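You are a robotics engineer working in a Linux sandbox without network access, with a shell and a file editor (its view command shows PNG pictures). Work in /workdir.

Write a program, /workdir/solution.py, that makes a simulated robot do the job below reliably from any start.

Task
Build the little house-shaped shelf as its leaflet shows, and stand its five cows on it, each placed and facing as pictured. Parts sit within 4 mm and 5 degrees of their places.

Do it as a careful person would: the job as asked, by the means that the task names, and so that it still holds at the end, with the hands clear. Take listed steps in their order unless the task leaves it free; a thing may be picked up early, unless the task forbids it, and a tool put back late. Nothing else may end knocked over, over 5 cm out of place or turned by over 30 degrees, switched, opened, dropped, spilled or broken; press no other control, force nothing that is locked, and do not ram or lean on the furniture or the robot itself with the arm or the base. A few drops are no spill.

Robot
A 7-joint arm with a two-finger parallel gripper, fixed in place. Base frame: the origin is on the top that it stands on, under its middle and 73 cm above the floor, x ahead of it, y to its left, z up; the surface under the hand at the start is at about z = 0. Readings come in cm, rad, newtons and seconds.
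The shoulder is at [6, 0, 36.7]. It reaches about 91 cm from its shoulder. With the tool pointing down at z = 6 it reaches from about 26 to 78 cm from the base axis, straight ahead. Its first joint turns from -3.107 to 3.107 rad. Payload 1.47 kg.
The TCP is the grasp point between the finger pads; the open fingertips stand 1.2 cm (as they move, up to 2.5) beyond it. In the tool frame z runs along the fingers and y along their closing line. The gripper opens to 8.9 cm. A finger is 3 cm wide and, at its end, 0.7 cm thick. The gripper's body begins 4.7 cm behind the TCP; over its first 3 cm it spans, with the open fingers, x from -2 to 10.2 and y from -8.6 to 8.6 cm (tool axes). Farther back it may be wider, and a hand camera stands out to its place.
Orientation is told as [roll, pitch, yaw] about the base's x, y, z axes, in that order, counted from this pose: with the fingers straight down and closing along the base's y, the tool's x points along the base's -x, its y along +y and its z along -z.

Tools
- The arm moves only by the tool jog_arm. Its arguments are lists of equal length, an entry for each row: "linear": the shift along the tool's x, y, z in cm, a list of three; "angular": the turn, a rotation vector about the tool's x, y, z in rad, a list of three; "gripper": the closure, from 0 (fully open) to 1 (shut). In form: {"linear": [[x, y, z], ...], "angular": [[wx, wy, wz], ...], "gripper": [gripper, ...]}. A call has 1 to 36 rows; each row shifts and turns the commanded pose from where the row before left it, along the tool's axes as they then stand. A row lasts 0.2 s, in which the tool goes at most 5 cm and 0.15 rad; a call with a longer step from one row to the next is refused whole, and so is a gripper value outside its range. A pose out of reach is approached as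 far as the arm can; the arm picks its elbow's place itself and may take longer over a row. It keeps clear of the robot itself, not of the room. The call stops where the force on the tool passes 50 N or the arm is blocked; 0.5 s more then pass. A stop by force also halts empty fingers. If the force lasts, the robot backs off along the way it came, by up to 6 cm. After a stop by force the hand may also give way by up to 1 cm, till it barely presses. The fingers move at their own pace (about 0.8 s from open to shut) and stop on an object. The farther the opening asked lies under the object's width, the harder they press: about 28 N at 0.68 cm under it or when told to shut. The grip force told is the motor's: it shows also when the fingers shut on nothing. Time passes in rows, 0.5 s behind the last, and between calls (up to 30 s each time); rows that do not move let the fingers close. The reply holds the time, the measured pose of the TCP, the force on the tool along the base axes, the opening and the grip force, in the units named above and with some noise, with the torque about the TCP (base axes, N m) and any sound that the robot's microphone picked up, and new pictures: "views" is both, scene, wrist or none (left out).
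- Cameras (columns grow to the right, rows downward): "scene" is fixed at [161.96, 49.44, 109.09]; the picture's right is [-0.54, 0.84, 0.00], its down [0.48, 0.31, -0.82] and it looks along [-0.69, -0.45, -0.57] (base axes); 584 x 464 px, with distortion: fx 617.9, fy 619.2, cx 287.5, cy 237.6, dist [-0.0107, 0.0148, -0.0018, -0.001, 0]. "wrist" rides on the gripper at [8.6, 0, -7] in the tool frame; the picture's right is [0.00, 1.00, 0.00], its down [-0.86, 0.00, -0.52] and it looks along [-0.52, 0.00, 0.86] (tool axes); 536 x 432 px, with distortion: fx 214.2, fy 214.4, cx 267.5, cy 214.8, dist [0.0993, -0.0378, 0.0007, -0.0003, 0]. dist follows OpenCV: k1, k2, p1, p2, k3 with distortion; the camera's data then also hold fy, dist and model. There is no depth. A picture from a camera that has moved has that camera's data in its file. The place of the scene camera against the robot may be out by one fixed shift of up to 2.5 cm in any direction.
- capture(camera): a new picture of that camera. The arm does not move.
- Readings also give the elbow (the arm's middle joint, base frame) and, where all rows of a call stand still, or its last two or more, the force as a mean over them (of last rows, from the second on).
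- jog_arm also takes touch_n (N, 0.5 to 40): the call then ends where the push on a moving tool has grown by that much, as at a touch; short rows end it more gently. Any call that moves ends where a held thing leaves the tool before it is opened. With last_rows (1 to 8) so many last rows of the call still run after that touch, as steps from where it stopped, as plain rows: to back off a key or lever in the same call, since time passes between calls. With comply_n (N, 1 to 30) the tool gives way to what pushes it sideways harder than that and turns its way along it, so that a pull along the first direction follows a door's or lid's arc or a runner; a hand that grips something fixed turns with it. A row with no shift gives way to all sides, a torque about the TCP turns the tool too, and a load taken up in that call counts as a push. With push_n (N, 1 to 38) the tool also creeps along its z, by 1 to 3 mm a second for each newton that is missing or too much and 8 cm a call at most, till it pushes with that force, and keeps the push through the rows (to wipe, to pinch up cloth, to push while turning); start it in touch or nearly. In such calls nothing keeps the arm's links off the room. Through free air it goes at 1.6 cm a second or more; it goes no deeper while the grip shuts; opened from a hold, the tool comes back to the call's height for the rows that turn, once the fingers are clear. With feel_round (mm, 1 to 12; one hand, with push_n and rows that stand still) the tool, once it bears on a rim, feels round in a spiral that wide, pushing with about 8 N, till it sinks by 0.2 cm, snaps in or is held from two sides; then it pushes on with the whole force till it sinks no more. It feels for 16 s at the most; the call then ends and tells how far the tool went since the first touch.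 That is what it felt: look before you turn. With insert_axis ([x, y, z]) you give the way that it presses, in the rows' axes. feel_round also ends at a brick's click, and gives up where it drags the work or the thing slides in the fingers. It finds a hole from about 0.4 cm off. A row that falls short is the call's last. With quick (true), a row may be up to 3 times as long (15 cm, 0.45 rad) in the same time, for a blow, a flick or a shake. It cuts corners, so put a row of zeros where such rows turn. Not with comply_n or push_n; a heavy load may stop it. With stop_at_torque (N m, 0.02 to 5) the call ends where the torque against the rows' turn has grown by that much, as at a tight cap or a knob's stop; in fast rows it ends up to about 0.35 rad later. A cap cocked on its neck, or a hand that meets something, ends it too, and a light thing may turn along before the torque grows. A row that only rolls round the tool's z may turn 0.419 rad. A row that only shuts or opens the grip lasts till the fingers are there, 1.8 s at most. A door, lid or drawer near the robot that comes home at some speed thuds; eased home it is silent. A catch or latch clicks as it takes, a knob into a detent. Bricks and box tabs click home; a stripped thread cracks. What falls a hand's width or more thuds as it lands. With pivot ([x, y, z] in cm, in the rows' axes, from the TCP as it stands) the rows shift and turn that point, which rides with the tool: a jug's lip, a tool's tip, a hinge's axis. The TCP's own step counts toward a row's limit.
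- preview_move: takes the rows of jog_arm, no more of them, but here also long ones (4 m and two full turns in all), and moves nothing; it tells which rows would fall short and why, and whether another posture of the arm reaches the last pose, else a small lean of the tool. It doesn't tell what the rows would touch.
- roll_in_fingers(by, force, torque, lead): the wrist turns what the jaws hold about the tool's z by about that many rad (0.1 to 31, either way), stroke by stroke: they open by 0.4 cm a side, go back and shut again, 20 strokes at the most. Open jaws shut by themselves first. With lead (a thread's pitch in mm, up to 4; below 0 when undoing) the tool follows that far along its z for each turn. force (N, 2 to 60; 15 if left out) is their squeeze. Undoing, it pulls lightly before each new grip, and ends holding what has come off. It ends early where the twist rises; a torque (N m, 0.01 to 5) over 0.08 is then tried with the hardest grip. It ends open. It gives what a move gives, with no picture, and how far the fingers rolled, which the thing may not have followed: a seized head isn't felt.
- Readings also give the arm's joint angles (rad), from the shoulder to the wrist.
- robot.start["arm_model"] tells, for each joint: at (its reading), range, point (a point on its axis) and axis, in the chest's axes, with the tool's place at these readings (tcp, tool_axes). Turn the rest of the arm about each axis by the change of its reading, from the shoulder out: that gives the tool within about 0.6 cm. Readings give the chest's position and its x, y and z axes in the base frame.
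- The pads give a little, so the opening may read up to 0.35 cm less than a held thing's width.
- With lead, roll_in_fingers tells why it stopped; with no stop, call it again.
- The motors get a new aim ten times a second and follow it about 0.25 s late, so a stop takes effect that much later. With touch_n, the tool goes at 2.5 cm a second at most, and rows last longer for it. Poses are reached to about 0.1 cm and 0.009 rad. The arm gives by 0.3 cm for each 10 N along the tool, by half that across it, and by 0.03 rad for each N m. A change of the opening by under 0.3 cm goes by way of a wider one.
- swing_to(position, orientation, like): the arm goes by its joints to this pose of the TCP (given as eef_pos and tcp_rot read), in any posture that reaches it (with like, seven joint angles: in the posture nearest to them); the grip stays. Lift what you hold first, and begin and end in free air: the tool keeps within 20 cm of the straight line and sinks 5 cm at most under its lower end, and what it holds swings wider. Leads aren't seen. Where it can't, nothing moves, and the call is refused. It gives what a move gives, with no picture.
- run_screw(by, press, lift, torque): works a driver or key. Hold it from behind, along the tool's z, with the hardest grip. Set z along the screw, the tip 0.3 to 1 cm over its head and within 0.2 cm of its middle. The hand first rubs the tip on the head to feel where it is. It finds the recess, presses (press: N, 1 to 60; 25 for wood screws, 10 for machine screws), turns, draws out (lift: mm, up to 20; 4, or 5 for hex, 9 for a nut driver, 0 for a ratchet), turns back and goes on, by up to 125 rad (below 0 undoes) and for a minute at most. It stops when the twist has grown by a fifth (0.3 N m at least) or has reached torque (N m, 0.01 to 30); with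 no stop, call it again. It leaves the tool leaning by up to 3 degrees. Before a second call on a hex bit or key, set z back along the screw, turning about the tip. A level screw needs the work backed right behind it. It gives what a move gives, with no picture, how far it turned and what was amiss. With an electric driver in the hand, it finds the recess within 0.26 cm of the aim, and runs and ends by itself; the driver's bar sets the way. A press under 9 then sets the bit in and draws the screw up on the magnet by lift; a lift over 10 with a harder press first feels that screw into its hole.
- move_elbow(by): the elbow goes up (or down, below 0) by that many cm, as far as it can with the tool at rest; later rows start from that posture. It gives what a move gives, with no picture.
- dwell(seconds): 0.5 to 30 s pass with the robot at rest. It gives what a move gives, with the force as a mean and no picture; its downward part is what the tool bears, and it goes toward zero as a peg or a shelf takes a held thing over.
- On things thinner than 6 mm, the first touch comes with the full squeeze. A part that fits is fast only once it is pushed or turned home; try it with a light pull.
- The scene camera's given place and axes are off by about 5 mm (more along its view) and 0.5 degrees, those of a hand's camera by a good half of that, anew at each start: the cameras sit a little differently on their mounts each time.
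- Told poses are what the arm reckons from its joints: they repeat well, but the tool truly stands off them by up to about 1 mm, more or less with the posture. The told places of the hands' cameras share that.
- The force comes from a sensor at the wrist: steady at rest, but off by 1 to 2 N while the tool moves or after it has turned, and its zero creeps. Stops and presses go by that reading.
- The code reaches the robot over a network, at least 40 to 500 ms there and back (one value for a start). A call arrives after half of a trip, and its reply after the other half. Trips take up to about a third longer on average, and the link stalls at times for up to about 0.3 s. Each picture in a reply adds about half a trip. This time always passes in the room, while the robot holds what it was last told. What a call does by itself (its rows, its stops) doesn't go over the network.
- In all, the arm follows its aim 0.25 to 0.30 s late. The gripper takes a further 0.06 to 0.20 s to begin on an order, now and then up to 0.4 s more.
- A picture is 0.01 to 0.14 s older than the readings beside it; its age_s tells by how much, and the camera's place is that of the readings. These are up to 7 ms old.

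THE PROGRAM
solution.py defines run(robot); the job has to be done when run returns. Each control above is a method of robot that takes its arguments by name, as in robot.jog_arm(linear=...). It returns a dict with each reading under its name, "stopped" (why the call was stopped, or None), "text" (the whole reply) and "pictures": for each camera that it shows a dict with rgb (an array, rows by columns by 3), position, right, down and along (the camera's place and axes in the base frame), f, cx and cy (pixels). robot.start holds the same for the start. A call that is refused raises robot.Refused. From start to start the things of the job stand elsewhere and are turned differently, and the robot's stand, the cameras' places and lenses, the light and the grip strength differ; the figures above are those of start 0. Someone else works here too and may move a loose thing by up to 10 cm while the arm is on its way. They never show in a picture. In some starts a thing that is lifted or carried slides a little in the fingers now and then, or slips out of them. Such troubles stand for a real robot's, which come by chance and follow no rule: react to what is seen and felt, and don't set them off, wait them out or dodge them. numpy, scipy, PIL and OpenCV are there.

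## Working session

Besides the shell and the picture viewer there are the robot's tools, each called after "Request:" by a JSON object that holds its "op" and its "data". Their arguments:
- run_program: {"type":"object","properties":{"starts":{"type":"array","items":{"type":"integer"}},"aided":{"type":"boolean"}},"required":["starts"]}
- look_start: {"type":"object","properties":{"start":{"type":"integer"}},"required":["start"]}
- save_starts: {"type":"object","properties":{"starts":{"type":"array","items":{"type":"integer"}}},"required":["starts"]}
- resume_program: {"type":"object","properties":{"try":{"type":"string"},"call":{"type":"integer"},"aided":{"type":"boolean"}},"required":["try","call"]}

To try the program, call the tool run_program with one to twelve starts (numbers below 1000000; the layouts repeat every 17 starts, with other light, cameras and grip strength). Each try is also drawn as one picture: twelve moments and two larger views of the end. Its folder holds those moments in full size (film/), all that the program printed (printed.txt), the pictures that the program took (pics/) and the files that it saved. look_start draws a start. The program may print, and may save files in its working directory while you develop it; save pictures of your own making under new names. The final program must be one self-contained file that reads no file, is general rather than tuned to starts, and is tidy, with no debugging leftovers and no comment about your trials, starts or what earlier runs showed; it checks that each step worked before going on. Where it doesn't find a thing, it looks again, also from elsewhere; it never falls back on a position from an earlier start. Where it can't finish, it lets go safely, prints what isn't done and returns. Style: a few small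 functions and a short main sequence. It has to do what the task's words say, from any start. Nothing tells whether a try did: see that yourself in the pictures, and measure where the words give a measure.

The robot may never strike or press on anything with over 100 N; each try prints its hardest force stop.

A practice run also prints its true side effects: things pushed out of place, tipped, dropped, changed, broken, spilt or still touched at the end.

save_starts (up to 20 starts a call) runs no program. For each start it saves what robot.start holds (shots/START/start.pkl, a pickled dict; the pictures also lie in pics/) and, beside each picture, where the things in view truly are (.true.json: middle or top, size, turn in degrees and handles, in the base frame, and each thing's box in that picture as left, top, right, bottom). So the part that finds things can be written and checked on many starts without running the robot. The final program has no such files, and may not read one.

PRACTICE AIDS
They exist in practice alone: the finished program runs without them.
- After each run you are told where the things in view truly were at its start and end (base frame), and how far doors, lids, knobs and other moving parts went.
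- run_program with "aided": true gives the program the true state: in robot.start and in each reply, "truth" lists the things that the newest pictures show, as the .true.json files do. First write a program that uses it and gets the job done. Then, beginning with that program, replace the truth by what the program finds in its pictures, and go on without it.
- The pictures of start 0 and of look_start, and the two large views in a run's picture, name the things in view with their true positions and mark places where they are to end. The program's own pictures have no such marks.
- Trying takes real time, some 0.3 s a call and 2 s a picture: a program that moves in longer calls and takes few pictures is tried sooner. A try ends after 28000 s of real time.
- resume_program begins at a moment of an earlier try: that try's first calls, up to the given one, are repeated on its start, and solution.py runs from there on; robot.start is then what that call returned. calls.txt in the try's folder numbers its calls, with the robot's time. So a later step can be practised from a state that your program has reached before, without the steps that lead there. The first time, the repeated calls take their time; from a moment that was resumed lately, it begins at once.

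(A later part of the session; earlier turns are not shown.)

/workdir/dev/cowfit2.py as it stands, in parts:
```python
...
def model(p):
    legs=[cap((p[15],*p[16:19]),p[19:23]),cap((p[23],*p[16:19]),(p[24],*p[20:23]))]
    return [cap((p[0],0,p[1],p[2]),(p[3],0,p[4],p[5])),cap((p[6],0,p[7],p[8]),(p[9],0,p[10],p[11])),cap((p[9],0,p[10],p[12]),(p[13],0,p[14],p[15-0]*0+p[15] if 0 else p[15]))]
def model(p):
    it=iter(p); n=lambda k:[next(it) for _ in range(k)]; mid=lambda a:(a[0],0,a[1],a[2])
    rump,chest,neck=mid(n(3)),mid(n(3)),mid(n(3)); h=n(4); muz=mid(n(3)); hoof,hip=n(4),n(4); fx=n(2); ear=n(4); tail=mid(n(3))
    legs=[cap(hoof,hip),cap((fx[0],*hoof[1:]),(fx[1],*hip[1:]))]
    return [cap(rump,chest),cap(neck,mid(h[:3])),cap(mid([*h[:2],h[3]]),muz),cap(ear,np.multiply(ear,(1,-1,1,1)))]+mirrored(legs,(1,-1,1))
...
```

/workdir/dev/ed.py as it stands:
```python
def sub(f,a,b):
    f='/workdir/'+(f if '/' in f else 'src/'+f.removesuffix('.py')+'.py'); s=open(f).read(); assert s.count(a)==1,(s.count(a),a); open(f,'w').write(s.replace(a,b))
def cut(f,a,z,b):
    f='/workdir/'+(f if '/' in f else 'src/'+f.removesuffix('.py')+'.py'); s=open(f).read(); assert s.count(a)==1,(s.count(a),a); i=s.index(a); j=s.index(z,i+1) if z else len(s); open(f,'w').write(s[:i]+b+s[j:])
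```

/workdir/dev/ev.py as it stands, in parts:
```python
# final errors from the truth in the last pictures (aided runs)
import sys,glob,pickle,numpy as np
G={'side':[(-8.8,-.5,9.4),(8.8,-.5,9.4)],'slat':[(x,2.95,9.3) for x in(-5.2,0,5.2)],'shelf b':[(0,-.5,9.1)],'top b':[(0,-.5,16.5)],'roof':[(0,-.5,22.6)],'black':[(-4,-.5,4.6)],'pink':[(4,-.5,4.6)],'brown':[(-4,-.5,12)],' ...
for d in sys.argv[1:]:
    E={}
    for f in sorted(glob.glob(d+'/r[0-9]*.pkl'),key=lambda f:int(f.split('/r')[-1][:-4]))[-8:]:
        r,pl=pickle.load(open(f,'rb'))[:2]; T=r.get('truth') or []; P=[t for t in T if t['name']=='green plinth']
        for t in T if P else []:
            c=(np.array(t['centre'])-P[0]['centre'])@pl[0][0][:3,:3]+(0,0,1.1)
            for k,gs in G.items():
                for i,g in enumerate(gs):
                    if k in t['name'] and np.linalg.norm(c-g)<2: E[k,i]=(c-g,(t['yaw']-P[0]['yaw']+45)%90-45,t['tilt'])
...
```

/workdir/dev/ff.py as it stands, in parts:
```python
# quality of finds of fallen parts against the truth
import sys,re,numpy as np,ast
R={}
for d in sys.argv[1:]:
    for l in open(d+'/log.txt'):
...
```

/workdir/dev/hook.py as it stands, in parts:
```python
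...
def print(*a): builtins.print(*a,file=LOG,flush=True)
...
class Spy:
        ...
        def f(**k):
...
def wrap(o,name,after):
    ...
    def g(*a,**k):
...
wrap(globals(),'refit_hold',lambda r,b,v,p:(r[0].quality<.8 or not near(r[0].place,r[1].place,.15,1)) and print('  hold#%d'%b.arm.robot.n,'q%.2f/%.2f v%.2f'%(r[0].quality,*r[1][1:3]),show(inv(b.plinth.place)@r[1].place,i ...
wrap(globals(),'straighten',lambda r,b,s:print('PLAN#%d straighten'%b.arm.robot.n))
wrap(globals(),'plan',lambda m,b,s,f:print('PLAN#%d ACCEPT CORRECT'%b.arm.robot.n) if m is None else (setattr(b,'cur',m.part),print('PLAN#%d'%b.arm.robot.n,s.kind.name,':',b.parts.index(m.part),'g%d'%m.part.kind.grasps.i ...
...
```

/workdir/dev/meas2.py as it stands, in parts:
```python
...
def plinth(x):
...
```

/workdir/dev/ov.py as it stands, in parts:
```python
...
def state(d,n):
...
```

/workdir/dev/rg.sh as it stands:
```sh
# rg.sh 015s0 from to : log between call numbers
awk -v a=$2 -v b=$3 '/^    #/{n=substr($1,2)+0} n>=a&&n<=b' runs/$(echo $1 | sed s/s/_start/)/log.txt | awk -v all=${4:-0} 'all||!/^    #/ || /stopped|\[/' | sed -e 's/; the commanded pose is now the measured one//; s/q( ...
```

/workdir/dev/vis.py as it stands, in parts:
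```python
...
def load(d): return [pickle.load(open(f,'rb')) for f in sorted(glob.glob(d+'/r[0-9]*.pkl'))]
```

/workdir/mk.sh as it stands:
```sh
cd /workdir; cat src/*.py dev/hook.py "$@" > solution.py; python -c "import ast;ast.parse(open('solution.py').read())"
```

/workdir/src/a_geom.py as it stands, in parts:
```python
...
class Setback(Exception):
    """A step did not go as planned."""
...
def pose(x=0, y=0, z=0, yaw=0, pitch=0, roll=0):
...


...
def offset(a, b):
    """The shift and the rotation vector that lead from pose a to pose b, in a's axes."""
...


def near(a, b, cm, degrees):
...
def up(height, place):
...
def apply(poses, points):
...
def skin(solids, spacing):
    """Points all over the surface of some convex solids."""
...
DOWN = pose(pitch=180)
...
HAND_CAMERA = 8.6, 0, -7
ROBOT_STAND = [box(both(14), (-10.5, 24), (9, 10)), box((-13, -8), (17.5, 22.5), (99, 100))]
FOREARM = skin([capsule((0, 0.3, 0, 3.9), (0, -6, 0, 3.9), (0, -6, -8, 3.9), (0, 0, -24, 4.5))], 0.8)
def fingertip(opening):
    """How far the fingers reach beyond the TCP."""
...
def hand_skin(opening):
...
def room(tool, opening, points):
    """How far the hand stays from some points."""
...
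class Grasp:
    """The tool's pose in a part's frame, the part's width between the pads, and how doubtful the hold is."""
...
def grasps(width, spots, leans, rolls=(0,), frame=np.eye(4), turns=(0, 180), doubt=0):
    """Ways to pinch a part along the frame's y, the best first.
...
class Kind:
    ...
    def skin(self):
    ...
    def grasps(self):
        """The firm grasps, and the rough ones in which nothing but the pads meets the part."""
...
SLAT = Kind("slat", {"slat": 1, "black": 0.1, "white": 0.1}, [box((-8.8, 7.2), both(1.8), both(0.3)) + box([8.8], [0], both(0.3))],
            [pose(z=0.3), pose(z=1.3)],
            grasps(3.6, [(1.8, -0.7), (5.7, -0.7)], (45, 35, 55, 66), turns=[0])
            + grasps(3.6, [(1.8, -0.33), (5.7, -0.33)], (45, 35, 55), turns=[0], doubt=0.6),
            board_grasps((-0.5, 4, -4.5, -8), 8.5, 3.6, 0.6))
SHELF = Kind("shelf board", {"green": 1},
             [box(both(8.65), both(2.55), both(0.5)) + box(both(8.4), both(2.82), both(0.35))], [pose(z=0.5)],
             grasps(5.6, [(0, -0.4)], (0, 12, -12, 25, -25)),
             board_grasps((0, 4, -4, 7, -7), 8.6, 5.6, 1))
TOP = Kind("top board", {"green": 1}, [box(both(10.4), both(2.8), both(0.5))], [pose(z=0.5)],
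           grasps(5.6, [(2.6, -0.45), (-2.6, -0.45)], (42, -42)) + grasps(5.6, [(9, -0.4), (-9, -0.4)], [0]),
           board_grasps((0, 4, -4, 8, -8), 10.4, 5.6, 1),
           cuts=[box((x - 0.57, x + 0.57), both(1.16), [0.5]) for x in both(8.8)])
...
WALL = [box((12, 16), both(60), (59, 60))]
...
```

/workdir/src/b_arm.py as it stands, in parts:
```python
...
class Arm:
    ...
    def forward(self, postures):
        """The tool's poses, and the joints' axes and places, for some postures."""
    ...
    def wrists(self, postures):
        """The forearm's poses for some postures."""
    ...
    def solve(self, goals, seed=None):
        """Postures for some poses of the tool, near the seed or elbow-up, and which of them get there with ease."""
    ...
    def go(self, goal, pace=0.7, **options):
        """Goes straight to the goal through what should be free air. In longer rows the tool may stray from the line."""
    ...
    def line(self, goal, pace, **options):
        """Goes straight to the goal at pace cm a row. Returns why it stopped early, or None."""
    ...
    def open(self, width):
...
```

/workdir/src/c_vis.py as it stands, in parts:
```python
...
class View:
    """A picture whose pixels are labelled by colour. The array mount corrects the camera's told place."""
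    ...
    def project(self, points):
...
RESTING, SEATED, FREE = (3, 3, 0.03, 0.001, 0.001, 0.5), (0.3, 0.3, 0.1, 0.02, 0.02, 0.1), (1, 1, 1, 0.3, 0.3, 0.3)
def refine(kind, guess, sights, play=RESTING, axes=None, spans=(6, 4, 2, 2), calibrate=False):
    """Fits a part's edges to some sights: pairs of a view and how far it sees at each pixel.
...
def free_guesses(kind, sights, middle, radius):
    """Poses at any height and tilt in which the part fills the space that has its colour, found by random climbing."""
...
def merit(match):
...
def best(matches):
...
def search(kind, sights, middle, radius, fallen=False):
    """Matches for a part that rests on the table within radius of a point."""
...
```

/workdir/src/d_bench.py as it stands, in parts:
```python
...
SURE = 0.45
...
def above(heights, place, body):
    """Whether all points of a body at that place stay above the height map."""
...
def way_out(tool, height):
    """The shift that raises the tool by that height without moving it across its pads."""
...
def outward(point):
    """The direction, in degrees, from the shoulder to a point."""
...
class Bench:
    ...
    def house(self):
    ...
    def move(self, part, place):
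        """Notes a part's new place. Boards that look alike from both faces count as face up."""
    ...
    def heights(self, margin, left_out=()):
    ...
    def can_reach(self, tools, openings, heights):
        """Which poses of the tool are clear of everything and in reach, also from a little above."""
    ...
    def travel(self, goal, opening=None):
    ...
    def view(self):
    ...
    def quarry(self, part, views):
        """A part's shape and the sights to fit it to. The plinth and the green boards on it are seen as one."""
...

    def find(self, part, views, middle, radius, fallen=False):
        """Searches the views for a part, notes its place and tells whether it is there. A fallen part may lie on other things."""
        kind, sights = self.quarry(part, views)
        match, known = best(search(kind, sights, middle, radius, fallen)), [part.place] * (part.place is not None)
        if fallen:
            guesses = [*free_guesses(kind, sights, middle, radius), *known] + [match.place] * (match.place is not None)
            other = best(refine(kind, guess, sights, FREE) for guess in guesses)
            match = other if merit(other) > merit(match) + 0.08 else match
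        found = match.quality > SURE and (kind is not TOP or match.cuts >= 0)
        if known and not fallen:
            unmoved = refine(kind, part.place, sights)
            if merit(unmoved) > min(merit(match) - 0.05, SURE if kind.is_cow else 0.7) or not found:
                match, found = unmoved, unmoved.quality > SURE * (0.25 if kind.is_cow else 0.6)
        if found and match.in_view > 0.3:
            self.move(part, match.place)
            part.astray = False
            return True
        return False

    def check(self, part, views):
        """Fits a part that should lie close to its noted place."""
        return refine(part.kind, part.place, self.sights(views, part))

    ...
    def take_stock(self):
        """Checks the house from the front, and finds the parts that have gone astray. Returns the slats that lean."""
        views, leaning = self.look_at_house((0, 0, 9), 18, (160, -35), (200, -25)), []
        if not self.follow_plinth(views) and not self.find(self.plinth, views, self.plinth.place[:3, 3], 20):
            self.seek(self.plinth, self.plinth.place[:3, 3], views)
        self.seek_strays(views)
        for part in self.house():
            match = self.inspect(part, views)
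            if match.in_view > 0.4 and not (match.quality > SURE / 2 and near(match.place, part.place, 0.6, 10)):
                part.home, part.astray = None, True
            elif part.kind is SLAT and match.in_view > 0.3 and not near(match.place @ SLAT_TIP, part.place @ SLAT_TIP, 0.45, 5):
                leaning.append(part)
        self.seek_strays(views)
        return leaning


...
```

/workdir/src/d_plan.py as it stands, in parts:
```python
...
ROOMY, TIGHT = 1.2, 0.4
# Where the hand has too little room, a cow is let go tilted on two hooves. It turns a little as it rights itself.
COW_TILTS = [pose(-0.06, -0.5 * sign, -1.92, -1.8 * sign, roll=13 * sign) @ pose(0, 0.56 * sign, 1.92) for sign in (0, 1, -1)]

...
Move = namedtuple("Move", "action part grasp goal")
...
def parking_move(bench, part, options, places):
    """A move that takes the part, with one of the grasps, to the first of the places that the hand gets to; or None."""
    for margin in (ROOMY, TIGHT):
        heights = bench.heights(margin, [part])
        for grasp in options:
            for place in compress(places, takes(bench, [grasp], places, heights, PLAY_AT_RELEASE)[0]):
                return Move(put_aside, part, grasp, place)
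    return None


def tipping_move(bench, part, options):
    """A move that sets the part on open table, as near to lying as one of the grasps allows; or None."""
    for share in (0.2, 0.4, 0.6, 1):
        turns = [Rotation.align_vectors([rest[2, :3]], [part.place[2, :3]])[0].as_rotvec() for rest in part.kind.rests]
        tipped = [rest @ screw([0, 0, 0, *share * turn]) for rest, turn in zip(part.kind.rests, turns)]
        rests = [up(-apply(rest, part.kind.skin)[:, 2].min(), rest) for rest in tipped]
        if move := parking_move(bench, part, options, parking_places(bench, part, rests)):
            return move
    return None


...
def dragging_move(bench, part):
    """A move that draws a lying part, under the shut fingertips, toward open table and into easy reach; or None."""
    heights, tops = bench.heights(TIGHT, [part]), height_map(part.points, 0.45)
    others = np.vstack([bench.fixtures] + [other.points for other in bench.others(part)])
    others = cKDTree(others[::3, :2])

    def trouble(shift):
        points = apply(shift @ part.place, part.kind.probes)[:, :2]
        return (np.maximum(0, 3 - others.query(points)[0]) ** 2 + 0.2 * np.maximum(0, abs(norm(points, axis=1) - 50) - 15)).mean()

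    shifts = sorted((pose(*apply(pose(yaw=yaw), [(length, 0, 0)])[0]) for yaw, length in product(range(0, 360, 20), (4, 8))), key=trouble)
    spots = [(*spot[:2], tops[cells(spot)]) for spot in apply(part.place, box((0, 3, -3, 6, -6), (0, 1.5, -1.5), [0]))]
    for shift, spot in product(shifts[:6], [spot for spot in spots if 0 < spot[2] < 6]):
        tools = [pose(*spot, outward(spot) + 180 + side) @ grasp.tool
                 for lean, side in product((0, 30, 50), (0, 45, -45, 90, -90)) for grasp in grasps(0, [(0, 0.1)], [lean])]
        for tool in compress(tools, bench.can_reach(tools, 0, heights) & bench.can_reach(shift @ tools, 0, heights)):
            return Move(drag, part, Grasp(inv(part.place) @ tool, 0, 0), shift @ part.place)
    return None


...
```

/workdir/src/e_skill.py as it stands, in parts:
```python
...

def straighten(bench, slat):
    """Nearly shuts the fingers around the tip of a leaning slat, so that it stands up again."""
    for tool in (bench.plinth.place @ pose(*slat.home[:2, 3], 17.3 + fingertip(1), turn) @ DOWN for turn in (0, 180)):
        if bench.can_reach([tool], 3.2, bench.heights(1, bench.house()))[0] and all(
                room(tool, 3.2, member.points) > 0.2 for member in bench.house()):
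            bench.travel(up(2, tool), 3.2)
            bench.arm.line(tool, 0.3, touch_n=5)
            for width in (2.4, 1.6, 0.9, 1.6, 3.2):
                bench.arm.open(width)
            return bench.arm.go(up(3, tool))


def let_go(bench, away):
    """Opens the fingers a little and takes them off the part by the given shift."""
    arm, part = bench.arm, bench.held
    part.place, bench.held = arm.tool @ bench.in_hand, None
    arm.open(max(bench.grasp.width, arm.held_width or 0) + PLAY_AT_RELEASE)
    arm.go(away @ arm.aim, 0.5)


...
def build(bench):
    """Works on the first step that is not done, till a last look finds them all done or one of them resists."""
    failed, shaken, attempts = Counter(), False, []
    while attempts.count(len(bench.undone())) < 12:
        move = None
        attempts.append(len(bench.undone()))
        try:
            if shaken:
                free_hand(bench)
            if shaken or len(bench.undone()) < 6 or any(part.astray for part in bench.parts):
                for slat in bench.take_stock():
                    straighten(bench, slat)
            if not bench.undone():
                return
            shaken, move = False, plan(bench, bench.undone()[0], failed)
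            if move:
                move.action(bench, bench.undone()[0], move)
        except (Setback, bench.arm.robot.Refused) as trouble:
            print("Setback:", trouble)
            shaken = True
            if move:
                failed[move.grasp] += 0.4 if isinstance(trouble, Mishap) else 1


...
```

```bash
cd /workdir && for s in 51 58 60 66; do echo "== $s"; awk '/^PLAN/{p=$1 $2} /stock.*slat/{a[$3]=$0} /TRUE pointed/{ if ($7+0<9.6) {k=int(($5=="(")?0:substr($5,2)); if (T[k]!=$9) print p, "TRUE",$5,$6,$7,$9; T[k]=$9}} /straighten/{print p; for(k in a) print a[k]; delete a}' runs/020_start$s/log.txt | sed 's/\([ (q-]\)0\./\1./g; s/PLAN//' | awk '!/stock/ || /\((-?[1-9][^)]*)\)$/' | tr '\n' '|' | sed 's/  */ /g' | cut -c1-900; echo; done
```

```text
== 51
#264slat TRUE (5.2 2.6 9.3) 2|#378slat TRUE (-.0 2.7 9.3) 2|#431straighten| stock#420 slat 8 q.92 v0.45 (-.02 -.37 -.04)(2.7 -.1 .0)| stock#420 slat 9 q.88 v0.50 (-.01 -.36 -.08)(2.6 -.1 .0)|#442straighten|#442brown TRUE (-.1 3.0 9.3) 0|#442brown TRUE (5.1 3.0 9.3) 0|

== 58
#262slat TRUE (5.2 2.7 9.3) 1|#325slat TRUE (-5.2 2.6 9.3) 2|#380straighten| stock#368 slat 7 q.92 v0.47 (.01 -.33 -.05)(2.4 -.0 .0)| stock#368 slat 9 q.79 v0.47 (.01 -.28 .02)(2.0 .1 .0)|#391straighten|#391brown TRUE (-5.3 2.9 9.3) 0|#391brown TRUE (5.2 2.9 9.3) 0|

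== 60
#367slat TRUE (-5.1 2.7 9.3) 1|#426slat TRUE (5.2 2.7 9.3) 2|#485slat TRUE (-5.1 2.9 9.3) 0|#485slat TRUE (-.0 3.3 9.3) 2|#542straighten| stock#529 slat 8 q.81 v0.47 (-.00 -.34 -.01)(2.4 .0 .0)| stock#529 slat 9 q.92 v0.51 (-.02 .25 -.03)(-1.8 -.1 -.0)|#553straighten|#553brown TRUE (-.0 2.9 9.3) 0|

== 66
#421slat TRUE (5.2 2.6 9.3) 2|#472slat TRUE (-.0 3.0 9.3) 1|#600straighten| stock#590 slat 8 q.82 v0.45 (.00 -.31 -.06)(2.2 .0 .0)|#600brown TRUE (5.2 2.9 9.3) 0|#600brown TRUE (-.0 2.9 9.3) 0|
```

```bash
cd /workdir && f() { sh dev/rg.sh $1 $2 $3 | grep -v -e '^#' -e stock -e 'TRUE [^s]' -e 'TRUE shelf' | sed 's/ \[(.*//' | cut -c1-100 | head -$4; echo; }; f 020s54 45 100 24; f 020s65 366 425 22; grep -h 'stock.*shelf' runs/020_start54/log.txt runs/020_start55/log.txt | awk '{print $7}' | tr '\n' ' '
```

```text
find#52 side b True FALLEN q0.61 v1.00 (46.1 -8.1 .9)(-90 1 3)
PLAN#52 side board : 3 g0 home
check#55 side b q0.88 v0.84 c0.55 (-.20 .01 -.01)(.0 -.0 .6)
find#55 side b True  q0.88 v0.85 (.20 -.00 -.01)(-.0 .0 .6) 
check#59 side b q0.89 v0.60 c0.60 (-.04 -.01 -.01)(.0 -.0 .1)
house#65 q0.99 v0.33 (-.61 .26 .02)(.0 .0 -.1)
TRUE side (-8.9 -.3 13.8) -2.0 0
TRUE side (-9.1 -.5 11.8) -1.0 0
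push#74 to .80 at (.017 .034 1.568) TOUCH
TRUE side (-8.9 -.5 11.6) -1.0 1
push#81 to .80 at (-.007 .016 1.541) TOUCH
TRUE side (-9.0 -.5 11.7) -1.0 1
push#85 to .80 at (-.009 -.079 1.574) TOUCH
TRUE side (-8.9 -.5 11.6) -2.0 0
push#92 to .80 at (.050 .001 1.564) TOUCH
TRUE side (-8.9 -.4 11.6) -1.0 1
push#99 to .80 at (-.144 .018 1.753) TOUCH

find#369 slat True FALLEN q0.78 v1.00 (45.6 -2.8 .4)(-11 -0 2)
PLAN#380 straighten
PLAN#380 slat : 7 g8 home
TRUE slat (5.2 2.9 9.3) .0 1
check#386 slat q0.99 v0.81 c0.00 (-.03 .01 .02)(.0 -.0 -.1)
find#386 slat True  q0.99 v0.81 (.03 -.00 .02)(-.0 .0 -.1) 
check#390 slat q0.99 v0.50 c0.00 (.09 .01 .01)(-.0 -.0 -.6)
house#396 q0.52 v0.12 (-.01 -.08 .00)(.0 .0 -.4)
TRUE slat (-.1 3.8 29.3) -2.0 1
TRUE slat (-.0 2.8 11.9) -2.0 1
push#408 to .80 at (.032 .005 1.533) TOUCH
TRUE side (8.8 -.5 9.4) .0 0
TRUE side (-8.8 -.4 9.4) 1.0 0
TRUE slat (5.2 3.0 9.3) .0 0
TRUE slat (-.0 2.8 11.7) -1.0 1
hold#410 q0.83/0.83 v0.50 (.01 .02 -.08)(1.2 -.0 -.0)
push#412 to .80 at (-.036 .016 1.602) TOUCH
TRUE slat (-.1 2.8 11.6) -2.0 1
push#419 to .80 at (-.052 -.058 1.676) TOUCH
TRUE side (8.8 -.4 9.4) .0 0
TRUE side (-8.8 -.5 9.4) 1.0 0
TRUE slat (-.0 2.7 11.7) -2.0 0

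-0.03 0.03 -0.01 -0.15 -0.16 -0.17 -0.12 -0.14 -0.24 -0.23 -0.20 -0.27 -0.29 -0.29 -0.29 -0.25 0.04 0.11 0.11 -0.00 0.03 0.04 0.11 -0.41 -0.41 -0.41 -0.40 -0.40 -0.40 -0.36 -0.40 -0.38 -0.42 -0.45 -0.42 -0.40 -0.43 -0.43 -0.42 
```

```bash
cd /workdir && f() { sh dev/rg.sh $1 $2 $3 | grep -e '^find' -e '^PLAN' -e Setb | sed 's/ \[(.*//' | cut -c1-90 | head -$4; echo; }; f 020s54 436 485 7; f 020s54 638 810 24; f 020s55 750 830 14; cat > dev/tr.py <<'EOF'
# tr.py 020s54:641:slat  truth of things at a picture
import sys,pickle
for a in sys.argv[1:]:
    d,n,k=a.split(':'); r=pickle.load(open('runs/%s/r%03d.pkl'%(d.replace('s','_start'),int(n)),'rb'))[0]
    print(a,[(t['centre'],t['yaw'],t['tilt']) for t in r['truth'] if k in t['name'] and t['centre'][2]<9])
EOF
```

```text
PLAN#436 shelf board : 6 g1 home
find#443 shelf  True  q0.99 v0.83 (-.03 -.10 .01)(.0 -.0 -.4) 
Setback: the part slipped out of the fingers
find#467 shelf  False FALLEN q0.02 v1.00 (52.1 -5.6 .5)(0 0 0)
Setback: the shelf board is nowhere to be seen
find#483 shelf  True FALLEN q0.56 v1.00 (51.8 -5.5 .7)(-60 0 1)
PLAN#483 shelf board : 6 g1 home

PLAN#638 slat : 8 g0 home
find#644 slat True  q0.49 v0.80 (-.57 .81 -.05)(.0 -.0 -179.4) 
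Setback: the slat is not where it was
find#666 slat True FALLEN q0.91 v1.00 (17.8 -17.8 1.3)(-88 -0 -0)
PLAN#678 straighten
PLAN#678 slat : 8 g0 home
find#684 slat True  q0.99 v0.84 (.15 -.07 .02)(.0 -.0 .0) 
PLAN#715 slat : 9 g0 home
find#721 slat True  q0.44 v0.77 (-.62 .54 -.01)(.0 -.0 -179.8) 
find#721 slat True  q0.44 v0.77 (-.00 -.00 .02)(.0 .0 -.0) 
Setback: the slat is not where it was
find#744 slat True FALLEN q0.61 v1.00 (11.2 -18.1 1.8)(-88 0 8)
PLAN#756 straighten
PLAN#756 slat : 9 g0 home
find#764 slat True  q0.50 v0.82 (.09 .40 -.45)(-12.2 -.5 179.5) 
Setback: the slat is not where it was
find#789 slat True FALLEN q0.61 v1.00 (11.2 -18.1 1.8)(-88 0 7)
PLAN#801 straighten
PLAN#801 slat : 9 g5 home
find#808 slat True  q0.54 v1.00 (.07 -.33 -.02)(-.0 .0 -.1) 

find#763 slat True FALLEN q0.76 v0.88 (49.3 -34.3 3.8)(92 11 6)
PLAN#763 slat : 8 g23 park(24 -24 1)
find#769 slat True  q0.49 v0.67 (-.62 -.15 -2.51)(10.7 -6.0 -2.1) 
Setback: the slat is not where it was
find#789 slat True FALLEN q0.67 v0.97 (49.3 -35.6 4.0)(92 10 -0)
PLAN#789 slat : 8 g23 park(24 -24 1)
find#794 slat True  q0.46 v0.65 (-.49 -.02 -3.73)(-.9 16.2 177.8) 
Setback: the slat is not where it was
find#814 slat True FALLEN q0.77 v0.97 (49.3 -36.5 4.2)(-88 -11 9)
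PLAN#814 slat : 8 g1 park(24 -24 1)
find#817 slat True  q0.91 v0.97 (.03 -.04 .00)(.0 .0 -.1) 
find#829 slat True  q0.99 v0.97 (-.05 -.19 .01)(.0 .0 .2) 
PLAN#829 slat : 8 g5 home
```

```bash
cd /workdir && python dev/tr.py 020s54:644:slat 020s54:721:slat 020s55:769:slat 020s55:794:slat; cat dev/zl.py | head -12; rm -f v/a.png; python dev/ov.py v/a.png 020s54:644,721 020s55:769,794
```

```text
020s54:644:slat [([17.8, -17.9, 1.3], -178.0, 90), ([11.2, -18.2, 1.3], -178.0, 90)]
020s54:721:slat [([11.2, -18.2, 1.3], -178.0, 90)]
020s55:769:slat [([49.4, -36.6, 4.0], 2.0, 79)]
020s55:794:slat [([49.4, -36.6, 4.0], 2.0, 79)]
# zl.py 017s30:189:14 ... zoom on a part: picture + labels
import sys; A=sys.argv[1:]; __name__='x'
exec(open('dev/ov.py').read()); ims=[]
COL={'wood':(120,170,210),'green':(60,160,40),'slat':(230,200,150),'roof':(60,20,150),'black':(0,0,0),'white':(255,255,255),'pink':(200,160,255),'brown':(20,70,130),'yellow':(0,230,255),'blue':(255,0,0)}
for a in A:
    d,n,i=a.split(':'); b,r=state('runs/'+d.replace('s','_start'),n); v=View(r['pictures']['wrist'],b.mount); p=b.parts[int(i)]
    c=v.project([p.place[:3,3]])[0]; M=np.float32([[3,0,120-3*c[0]],[0,3,120-3*c[1]]])
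    im=cv2.warpAffine(np.uint8(255*(r['pictures']['wrist']['rgb'][...,::-1]/255)**.6),M,(240,240),flags=cv2.INTER_CUBIC)
    L=cv2.warpAffine(np.uint8([COL[e[0]] for e in PALETTE])[v.label],M,(240,240),flags=cv2.INTER_NEAREST)
    print(a,v.rgb[int(c[1]),int(c[0])].round())
    ims.append(np.vstack([im,L]))
cv2.imwrite('v/a.png',np.hstack(ims))
```

View /workdir/v/a.png

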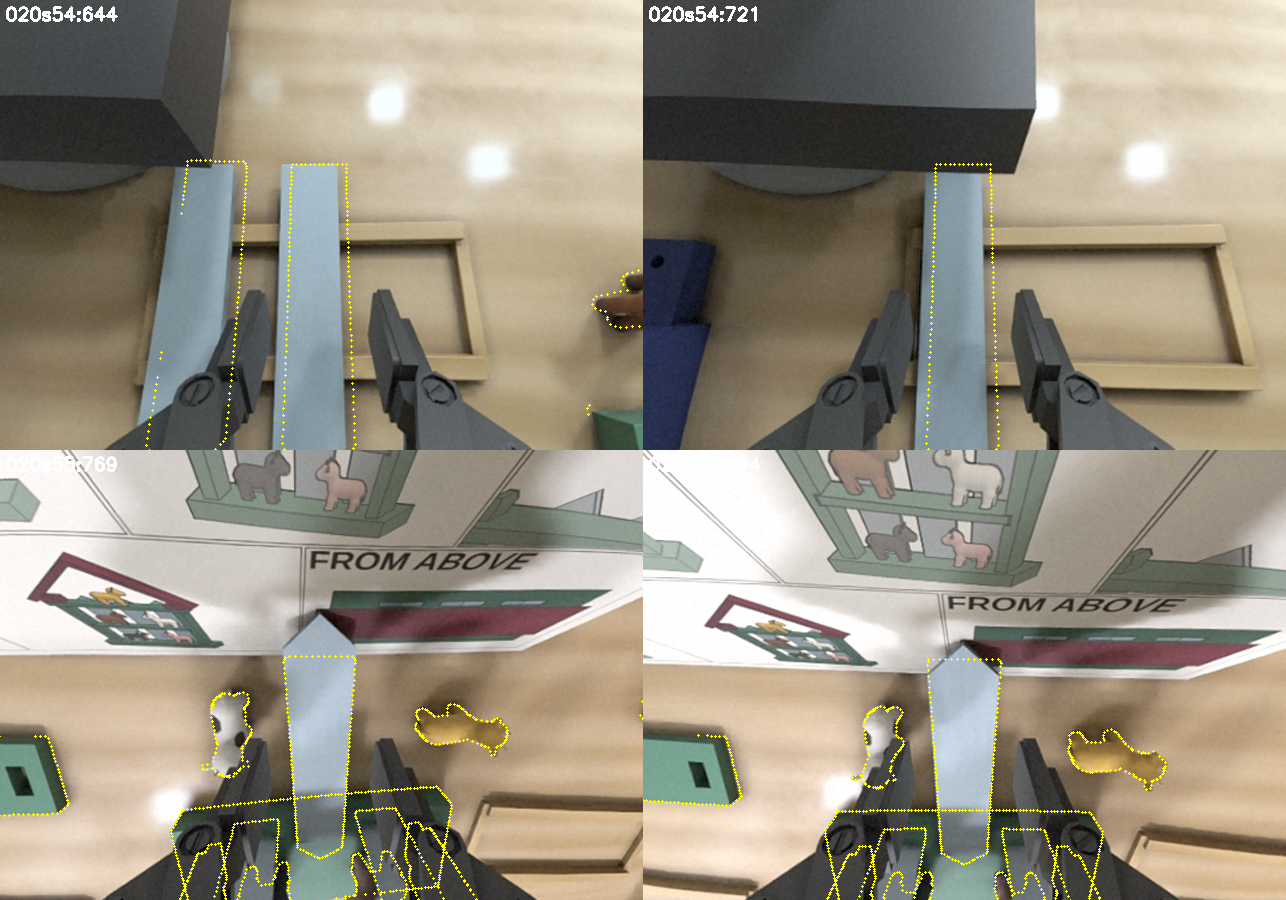

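```bash
cd /workdir && cat > dev/t1.py <<'EOF'
__name__='x'
exec(open('dev/ov.py').read()); np.set_printoptions(suppress=True,precision=2,linewidth=200)
b,r=state('runs/020_start54',721); v=View(r['pictures']['wrist'],b.mount)
for z in (10,8,6,5,4,3): print(z,(v.project([(14,-10.5,z)])*1.2+(643,0)).round())
b,r=state('runs/020_start57',122); p=b.parts[14]; print(p.place[:3,3],b.leaflet.place[:3,3], b.arm.model['point'][:2],b.arm.model['range'][[1,3]])
b.fixtures=np.vstack([b.fixtures, apply(b.leaflet.place, skin(WALL, 0.5))]); H=b.heights(TIGHT,[p])
def reasons(b,tools,o,H):
    tools=np.array(tools); P,R=b.arm.solve(tools); R2=b.arm.solve(up(4,tools),P)[1]
    return [''.join(c*(not ok) for c,ok in zip('zhwIUf',(t[2,2]<.2,above(H,t,hand_skin(o)),above(H,way_out(t,4)@t,hand_skin(o)[::3]),r,r2,above(H,w,FOREARM)))) for t,r,r2,w in zip(tools,R,R2,b.arm.wrists(P))],P
spot=(*p.place[:2,3],3.3)
for lean in (30,40,50,55,60,65,70,80):
    t=[pose(*spot,outward(spot)+180)@g.tool for g in grasps(0,[(0,.1)],[lean])]; x,P=reasons(b,t,0,H); print(lean,x,P[0],norm(b.arm.forward(P)[0][0,:3,3]-t[0][:3,3]).round(2))
EOF
python dev/t1.py
```

```text
10 [[1035.   47.]]
8 [[1021.  100.]]
6 [[1012.  136.]]
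5 [[1008.  150.]]
4 [[1005.  162.]]
3 [[1002.  172.]]
[ 61.83 -63.     2.39] [ 34.07 -61.27   0.08] [[ 5.99  0.01 36.71]
 [ 5.99  0.01 36.71]] [[-2.02  2.06]
 [-0.05  3.16]]
30 ['hwIU', 'hwIU'] [-0.85  1.52  0.    0.55 -0.    0.53  0.  ] 1.73
40 ['hw', 'hw'] [-0.85  1.5  -0.    0.68 -0.    0.26  0.  ] 0.0
50 ['hw', 'hw'] [-0.85  1.46 -0.    0.89 -0.   -0.08  0.  ] 0.0
55 ['hw', 'hw'] [-0.85  1.48 -0.    0.92 -0.   -0.22  0.  ] 0.0
60 ['hw', 'hw'] [-0.85  1.53 -0.    0.91  0.   -0.34  0.  ] 0.0
65 ['hw', 'hw'] [-0.85  1.59 -0.    0.85  0.   -0.44  0.  ] 0.0
70 ['hwf', 'hwf'] [-0.85  1.69 -0.    0.74  0.   -0.51  0.  ] 0.0
80 ['hwIf', 'hwIf'] [-0.85  1.86  0.    0.55 -0.   -0.64  0.  ] 1.09
```

```bash
cd /workdir && cat > dev/t2.py <<'EOF'
exec(open('dev/t1.py').read().split('for lean in')[0].replace('print(','(lambda *a:0)('))
for lean in (30,35,40,45,50,55,60,70):
    print(lean,*['%d:%s'%(side,min(reasons(b,[pose(*spot,outward(spot)+180+side)@g.tool for g in grasps(0,[(0,.1)],[lean])],0,H)[0],key=len)) for side in (10,20,30,45,60)], '| rolled',*['%d:%s'%(side,min(reasons(b,[pose(*spot,outward(spot)+270+side)@g.tool for g in grasps(0,[(0,.1)],[0],[lean])],0,H)[0],key=len)) for side in (0,10,20,30,45)])
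EOF
python dev/t2.py
```

```text
30 10:hwIU 20:hwIU 30:hwIU 45:hwIU 60:hwIU | rolled 0:hwI 10:hwIU 20:hwIU 30:hwIU 45:hwIU
35 10:hwI 20:hwIU 30:hwIU 45:hwIU 60:hwIU | rolled 0:hw 10:hw 20:hwI 30:hwIU 45:hwIU
40 10:hw 20:hwI 30:hwIU 45:hwIU 60:hwIU | rolled 0:hw 10:hw 20:hw 30:hwI 45:hwIU
45 10:hw 20:hw 30:hwI 45:hwIU 60:hwIU | rolled 0:hw 10:hw 20:hw 30:hw 45:hwIU
50 10:hw 20:hw 30:hw 45:hwIU 60:hwIU | rolled 0:hw 10:hw 20:hw 30:hw 45:hwIU
55 10:hw 20:hw 30:hw 45:hwIU 60:hwIU | rolled 0:hw 10:hw 20:hw 30:hw 45:hwIU
60 10:hw 20:hw 30:hw 45:hwIU 60:hwIUf | rolled 0:hw 10:hw 20:hw 30:hw 45:hwIU
70 10:hwf 20:hwIU 30:hw 45:hwIU 60:hwIUf | rolled 0:hwf 10:hwf 20:hwIU 30:hw 45:hwIU
```

```bash
cd /workdir && sed -i 's/180+side/180-side/; s/270+side/270-side/' dev/t2.py && python dev/t2.py
```

```text
30 10:hwIU 20:hwIU 30:hIU 45:IU 60:IU | rolled 0:hwI 10:hwIU 20:hIU 30:hIU 45:IU
35 10:hwI 20:hwIU 30:hwIU 45:IU 60:IU | rolled 0:hw 10:h 20:hI 30:hIU 45:IU
40 10:hw 20:hwI 30:hwIU 45:IU 60:IU | rolled 0:hw 10:h 20:h 30:hI 45:IU
45 10:hw 20:hw 30:hwI 45:IU 60:IU | rolled 0:hw 10:h 20:h 30:h 45:IU
50 10:hw 20:hw 30:hw 45:IU 60:IU | rolled 0:hw 10:h 20:h 30:h 45:IU
55 10:hw 20:hw 30:hw 45:IU 60:IU | rolled 0:hw 10:h 20:h 30:h 45:IU
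60 10:hw 20:hw 30:hw 45:IU 60:IU | rolled 0:hw 10:hw 20:h 30: 45:IU
70 10:hwf 20:hwIUf 30:hw 45:IU 60:IU | rolled 0:hwf 10:hwf 20:hIUf 30: 45:IUf
```

```bash
cd /workdir/dev && cat > p.py <<'EOF'
from ed import *
sub('a_geom','(-10.5, 24), (9, 10))','(-10.5, 24), (3, 10))')
sub('d_plan','pose(-0.06, -0.5 * sign,','pose(-0.06, 0.04 - 0.46 * sign,')
cut('d_bench','    def find(self,','    def check(self','''    def is_borne(self, part, place):
        """Whether at that place the part would touch the table, a batten or another part."""
        points = apply(place, part.kind.skin[::3])
        return points[:, 2].min() < 1.6 or any(cKDTree(other.points[::3]).query(points, distance_upper_bound=1)[0].min() < 0.7
                                               for other in self.others(part, self.leaflet))

    def find(self, part, views, middle, radius, fallen=False):
        """Searches the views for a part, notes its place and tells whether it is there. A fallen part may lie on other things."""
        kind, sights = self.quarry(part, views)
        match, known = best(search(kind, sights, middle, radius, fallen)), [part.place] * (part.place is not None)
        seen = [match.place] * (match.place is not None)
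        if fallen:
            others = [refine(kind, guess, sights, FREE) for guess in (*free_guesses(kind, sights, middle, radius), *known, *seen)]
            other = best(other for other in others if self.is_borne(part, other.place))
            match = other if merit(other) > merit(match) + 0.08 else match
        found = match.quality > SURE and (kind is not TOP or match.cuts >= 0)
        if known and not fallen:
            shifted = [pose(*(place - part.place)[:2, 3]) @ part.place for place in seen if found]
            unturned = best(refine(kind, guess, sights) for guess in known + shifted)
            if merit(unturned) > min(merit(match) - 0.05, SURE if kind.is_cow else 0.7) or not found:
                match, found = unturned, unturned.quality > SURE * (0.25 if kind.is_cow else 0.6)
        if found and match.in_view > 0.3:
            self.move(part, match.place)
            part.astray = False
            return True
        return False

''')
sub('d_bench',"for place in seen if found]","for place in seen if near(place, part.place, 2, 181)]")
sub('d_bench','''Returns the slats that lean."""
        views, leaning =''','''Returns the mounted parts that need a nudge."""
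        views, askew =''')
sub('d_bench','''                leaning.append(part)
''','''                askew.append(part)
''')
sub('d_bench','''            if match.in_view > 0.4 and not (match.quality > SURE / 2 and near(match.place, part.place, 0.6, 10)):
''','''            if part.kind is SHELF and match.quality > SURE and offset(part.place, match.place)[0][1] < -0.17:
                askew.append(part)
            elif match.in_view > 0.4 and not (match.quality > SURE / 2 and near(match.place, part.place, 0.6, 10)):
''')
sub('d_bench','return leaning','return askew[::-1]')
cut('e_skill','def straighten(','def let_go(','''def usable_at_house(bench, tools, opening):
    """Those poses of the tool that the empty hand gets to without touching the house."""
    return [tool for tool in compress(tools, bench.can_reach(tools, opening, bench.heights(1, bench.house())))
            if all(room(tool, opening, member.points) > 0.2 for member in bench.house())]


def straighten(bench, slat):
    """Nearly shuts the fingers around the tip of a leaning slat, so that it stands up again."""
    tools = [bench.plinth.place @ pose(*slat.home[:2, 3], 17.3 + fingertip(1), turn) @ DOWN for turn in (0, 180)]
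    for tool in usable_at_house(bench, tools, 3.2)[:1]:
        bench.travel(up(2, tool), 3.2)
        bench.arm.line(tool, 0.3, touch_n=5)
        for width in (2.4, 1.6, 0.9, 1.6, 3.2):
            bench.arm.open(width)
        bench.arm.go(up(3, tool))


def push_back(bench, shelf):
    """Pushes the shelf home with the back of a fingertip, after it has been shoved forward."""
    backward = shelf.place[:3, 1]
    tools = [shelf.place @ pose(y=-3.2, roll=roll) @ pose(0, -1.2, fingertip(1), turn) @ DOWN for roll, turn in product((50, 35, 20, 5), (0, 180))]
    for tool in usable_at_house(bench, tools, 1)[:1]:
        bench.travel(pose(*-1.5 * backward) @ tool, 1)
        bench.arm.line(pose(*0.4 * backward) @ tool, 0.1, touch_n=4)
        bench.arm.go(pose(*-3 * backward) @ tool, 0.5)


''')
sub('e_skill','''                for slat in bench.take_stock():
                    straighten(bench, slat)
''','''                for part in bench.take_stock():
                    (straighten if part.kind is SLAT else push_back)(bench, part)
''')
cut('d_plan','    for shift, spot in product(shifts[:6]','    return None','''    leans = [grasp.tool for lean in (0, 30, 50, 40) for grasp in grasps(0, [(0, 0.1)], [lean])]
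    leans += [grasp.tool for grasp in grasps(0, [(0, 0.4)], [0], (45, 60), pose(yaw=90))]
    for spot in [spot for spot in spots if 0 < spot[2] < 6]:
        tools = np.array([pose(*spot, outward(spot) + 180 + side) @ lean for lean, side in product(leans, (0, 45, -45, 90, -90, 30, -30, 15, -15))])
        tools = tools[bench.can_reach(tools, 0, heights)]
        for shift in shifts[:6]:
            for tool in tools[bench.can_reach(shift @ tools, 0, heights)]:
                return Move(drag, part, Grasp(inv(part.place) @ tool, 0, 0), shift @ part.place)
''')
sub('d_plan','''            return move
    raise Setback(f"the hand cannot get at''','''            return move
        part.astray = True
    raise Setback(f"the hand cannot get at''')
sub('dev/hook.py',"wrap(globals(),'straighten',","wrap(globals(),'push_back',lambda r,b,s:print('PLAN#%d straighten shelf'%b.arm.robot.n))\nwrap(globals(),'straighten',")
EOF
python p.py && cd .. && sh mk.sh && cat > dev/t1.py <<'EOF'
__name__='x'
exec(open('dev/ov.py').read()); np.set_printoptions(suppress=True,precision=2,linewidth=200); import time
b,r=state('runs/020_start57',122); b.fixtures=np.vstack([b.fixtures, apply(b.leaflet.place, skin(WALL, 0.5))]); t=time.time()
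m=dragging_move(b,b.parts[14]); print(m and (m.goal[:3,3],(m.part.place@m.grasp.tool)[:3,2]),time.time()-t)
for n,i in((644,8),(721,9)):
    b,r=state('runs/020_start54',n); b.arm.rows=lambda *a,**k:None; p=b.parts[i]; o=p.place; v=b.view(); print(b.find(p,[v],o[:3,3],12),p.place[:3,3],np.degrees(offset(o,p.place)[1]),b.check(p,[v])[1:3])
for s in (51,54,56,58,60,63,65,66):
    d='runs/020_start%d'%s; n=max(int(f.split('/r')[-1][:-4]) for f in glob.glob(d+'/r[0-9]*.pkl')); b,r=state(d,n); sh=b.parts[6]; o=[]
    for out in ((),(2,5,10,12,13)):
        for i in out: b.parts[i].home=b.parts[i].place=None
        o.append([len(usable_at_house(b,[sh.place @ pose(y=-3.2, roll=roll) @ pose(0, -1.2, fingertip(1), turn) @ DOWN for turn in (0,180)],1)) for roll in (50,35,20,5)])
    print(s,*o)
EOF
python dev/t1.py
```

```text
(array([ 60.44, -55.12,   2.39]), array([ 0.17, -0.85, -0.5 ])) 0.6813504695892334
True [ 17.96 -17.6    1.39] [-0.    0.    0.56] (np.float64(0.9908714861829382), np.float64(0.7851851851851852))
True [ 11.46 -17.92   1.33] [-0.   -0.   -2.18] (np.float64(0.27678597358745616), np.float64(0.6))
51 [2, 2, 0, 0] [2, 2, 1, 2]
54 [2, 2, 0, 0] [2, 2, 2, 2]
56 [2, 2, 0, 0] [2, 2, 2, 2]
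58 [2, 2, 0, 0] [2, 2, 2, 2]
60 [2, 2, 0, 0] [2, 2, 2, 2]
63 [2, 2, 0, 0] [2, 2, 2, 2]
65 [2, 2, 0, 0] [2, 2, 2, 2]
66 [2, 2, 0, 0] [2, 2, 2, 2]
```

```bash
cd /workdir; python -c "import solution"
```

```text
(no output)
```

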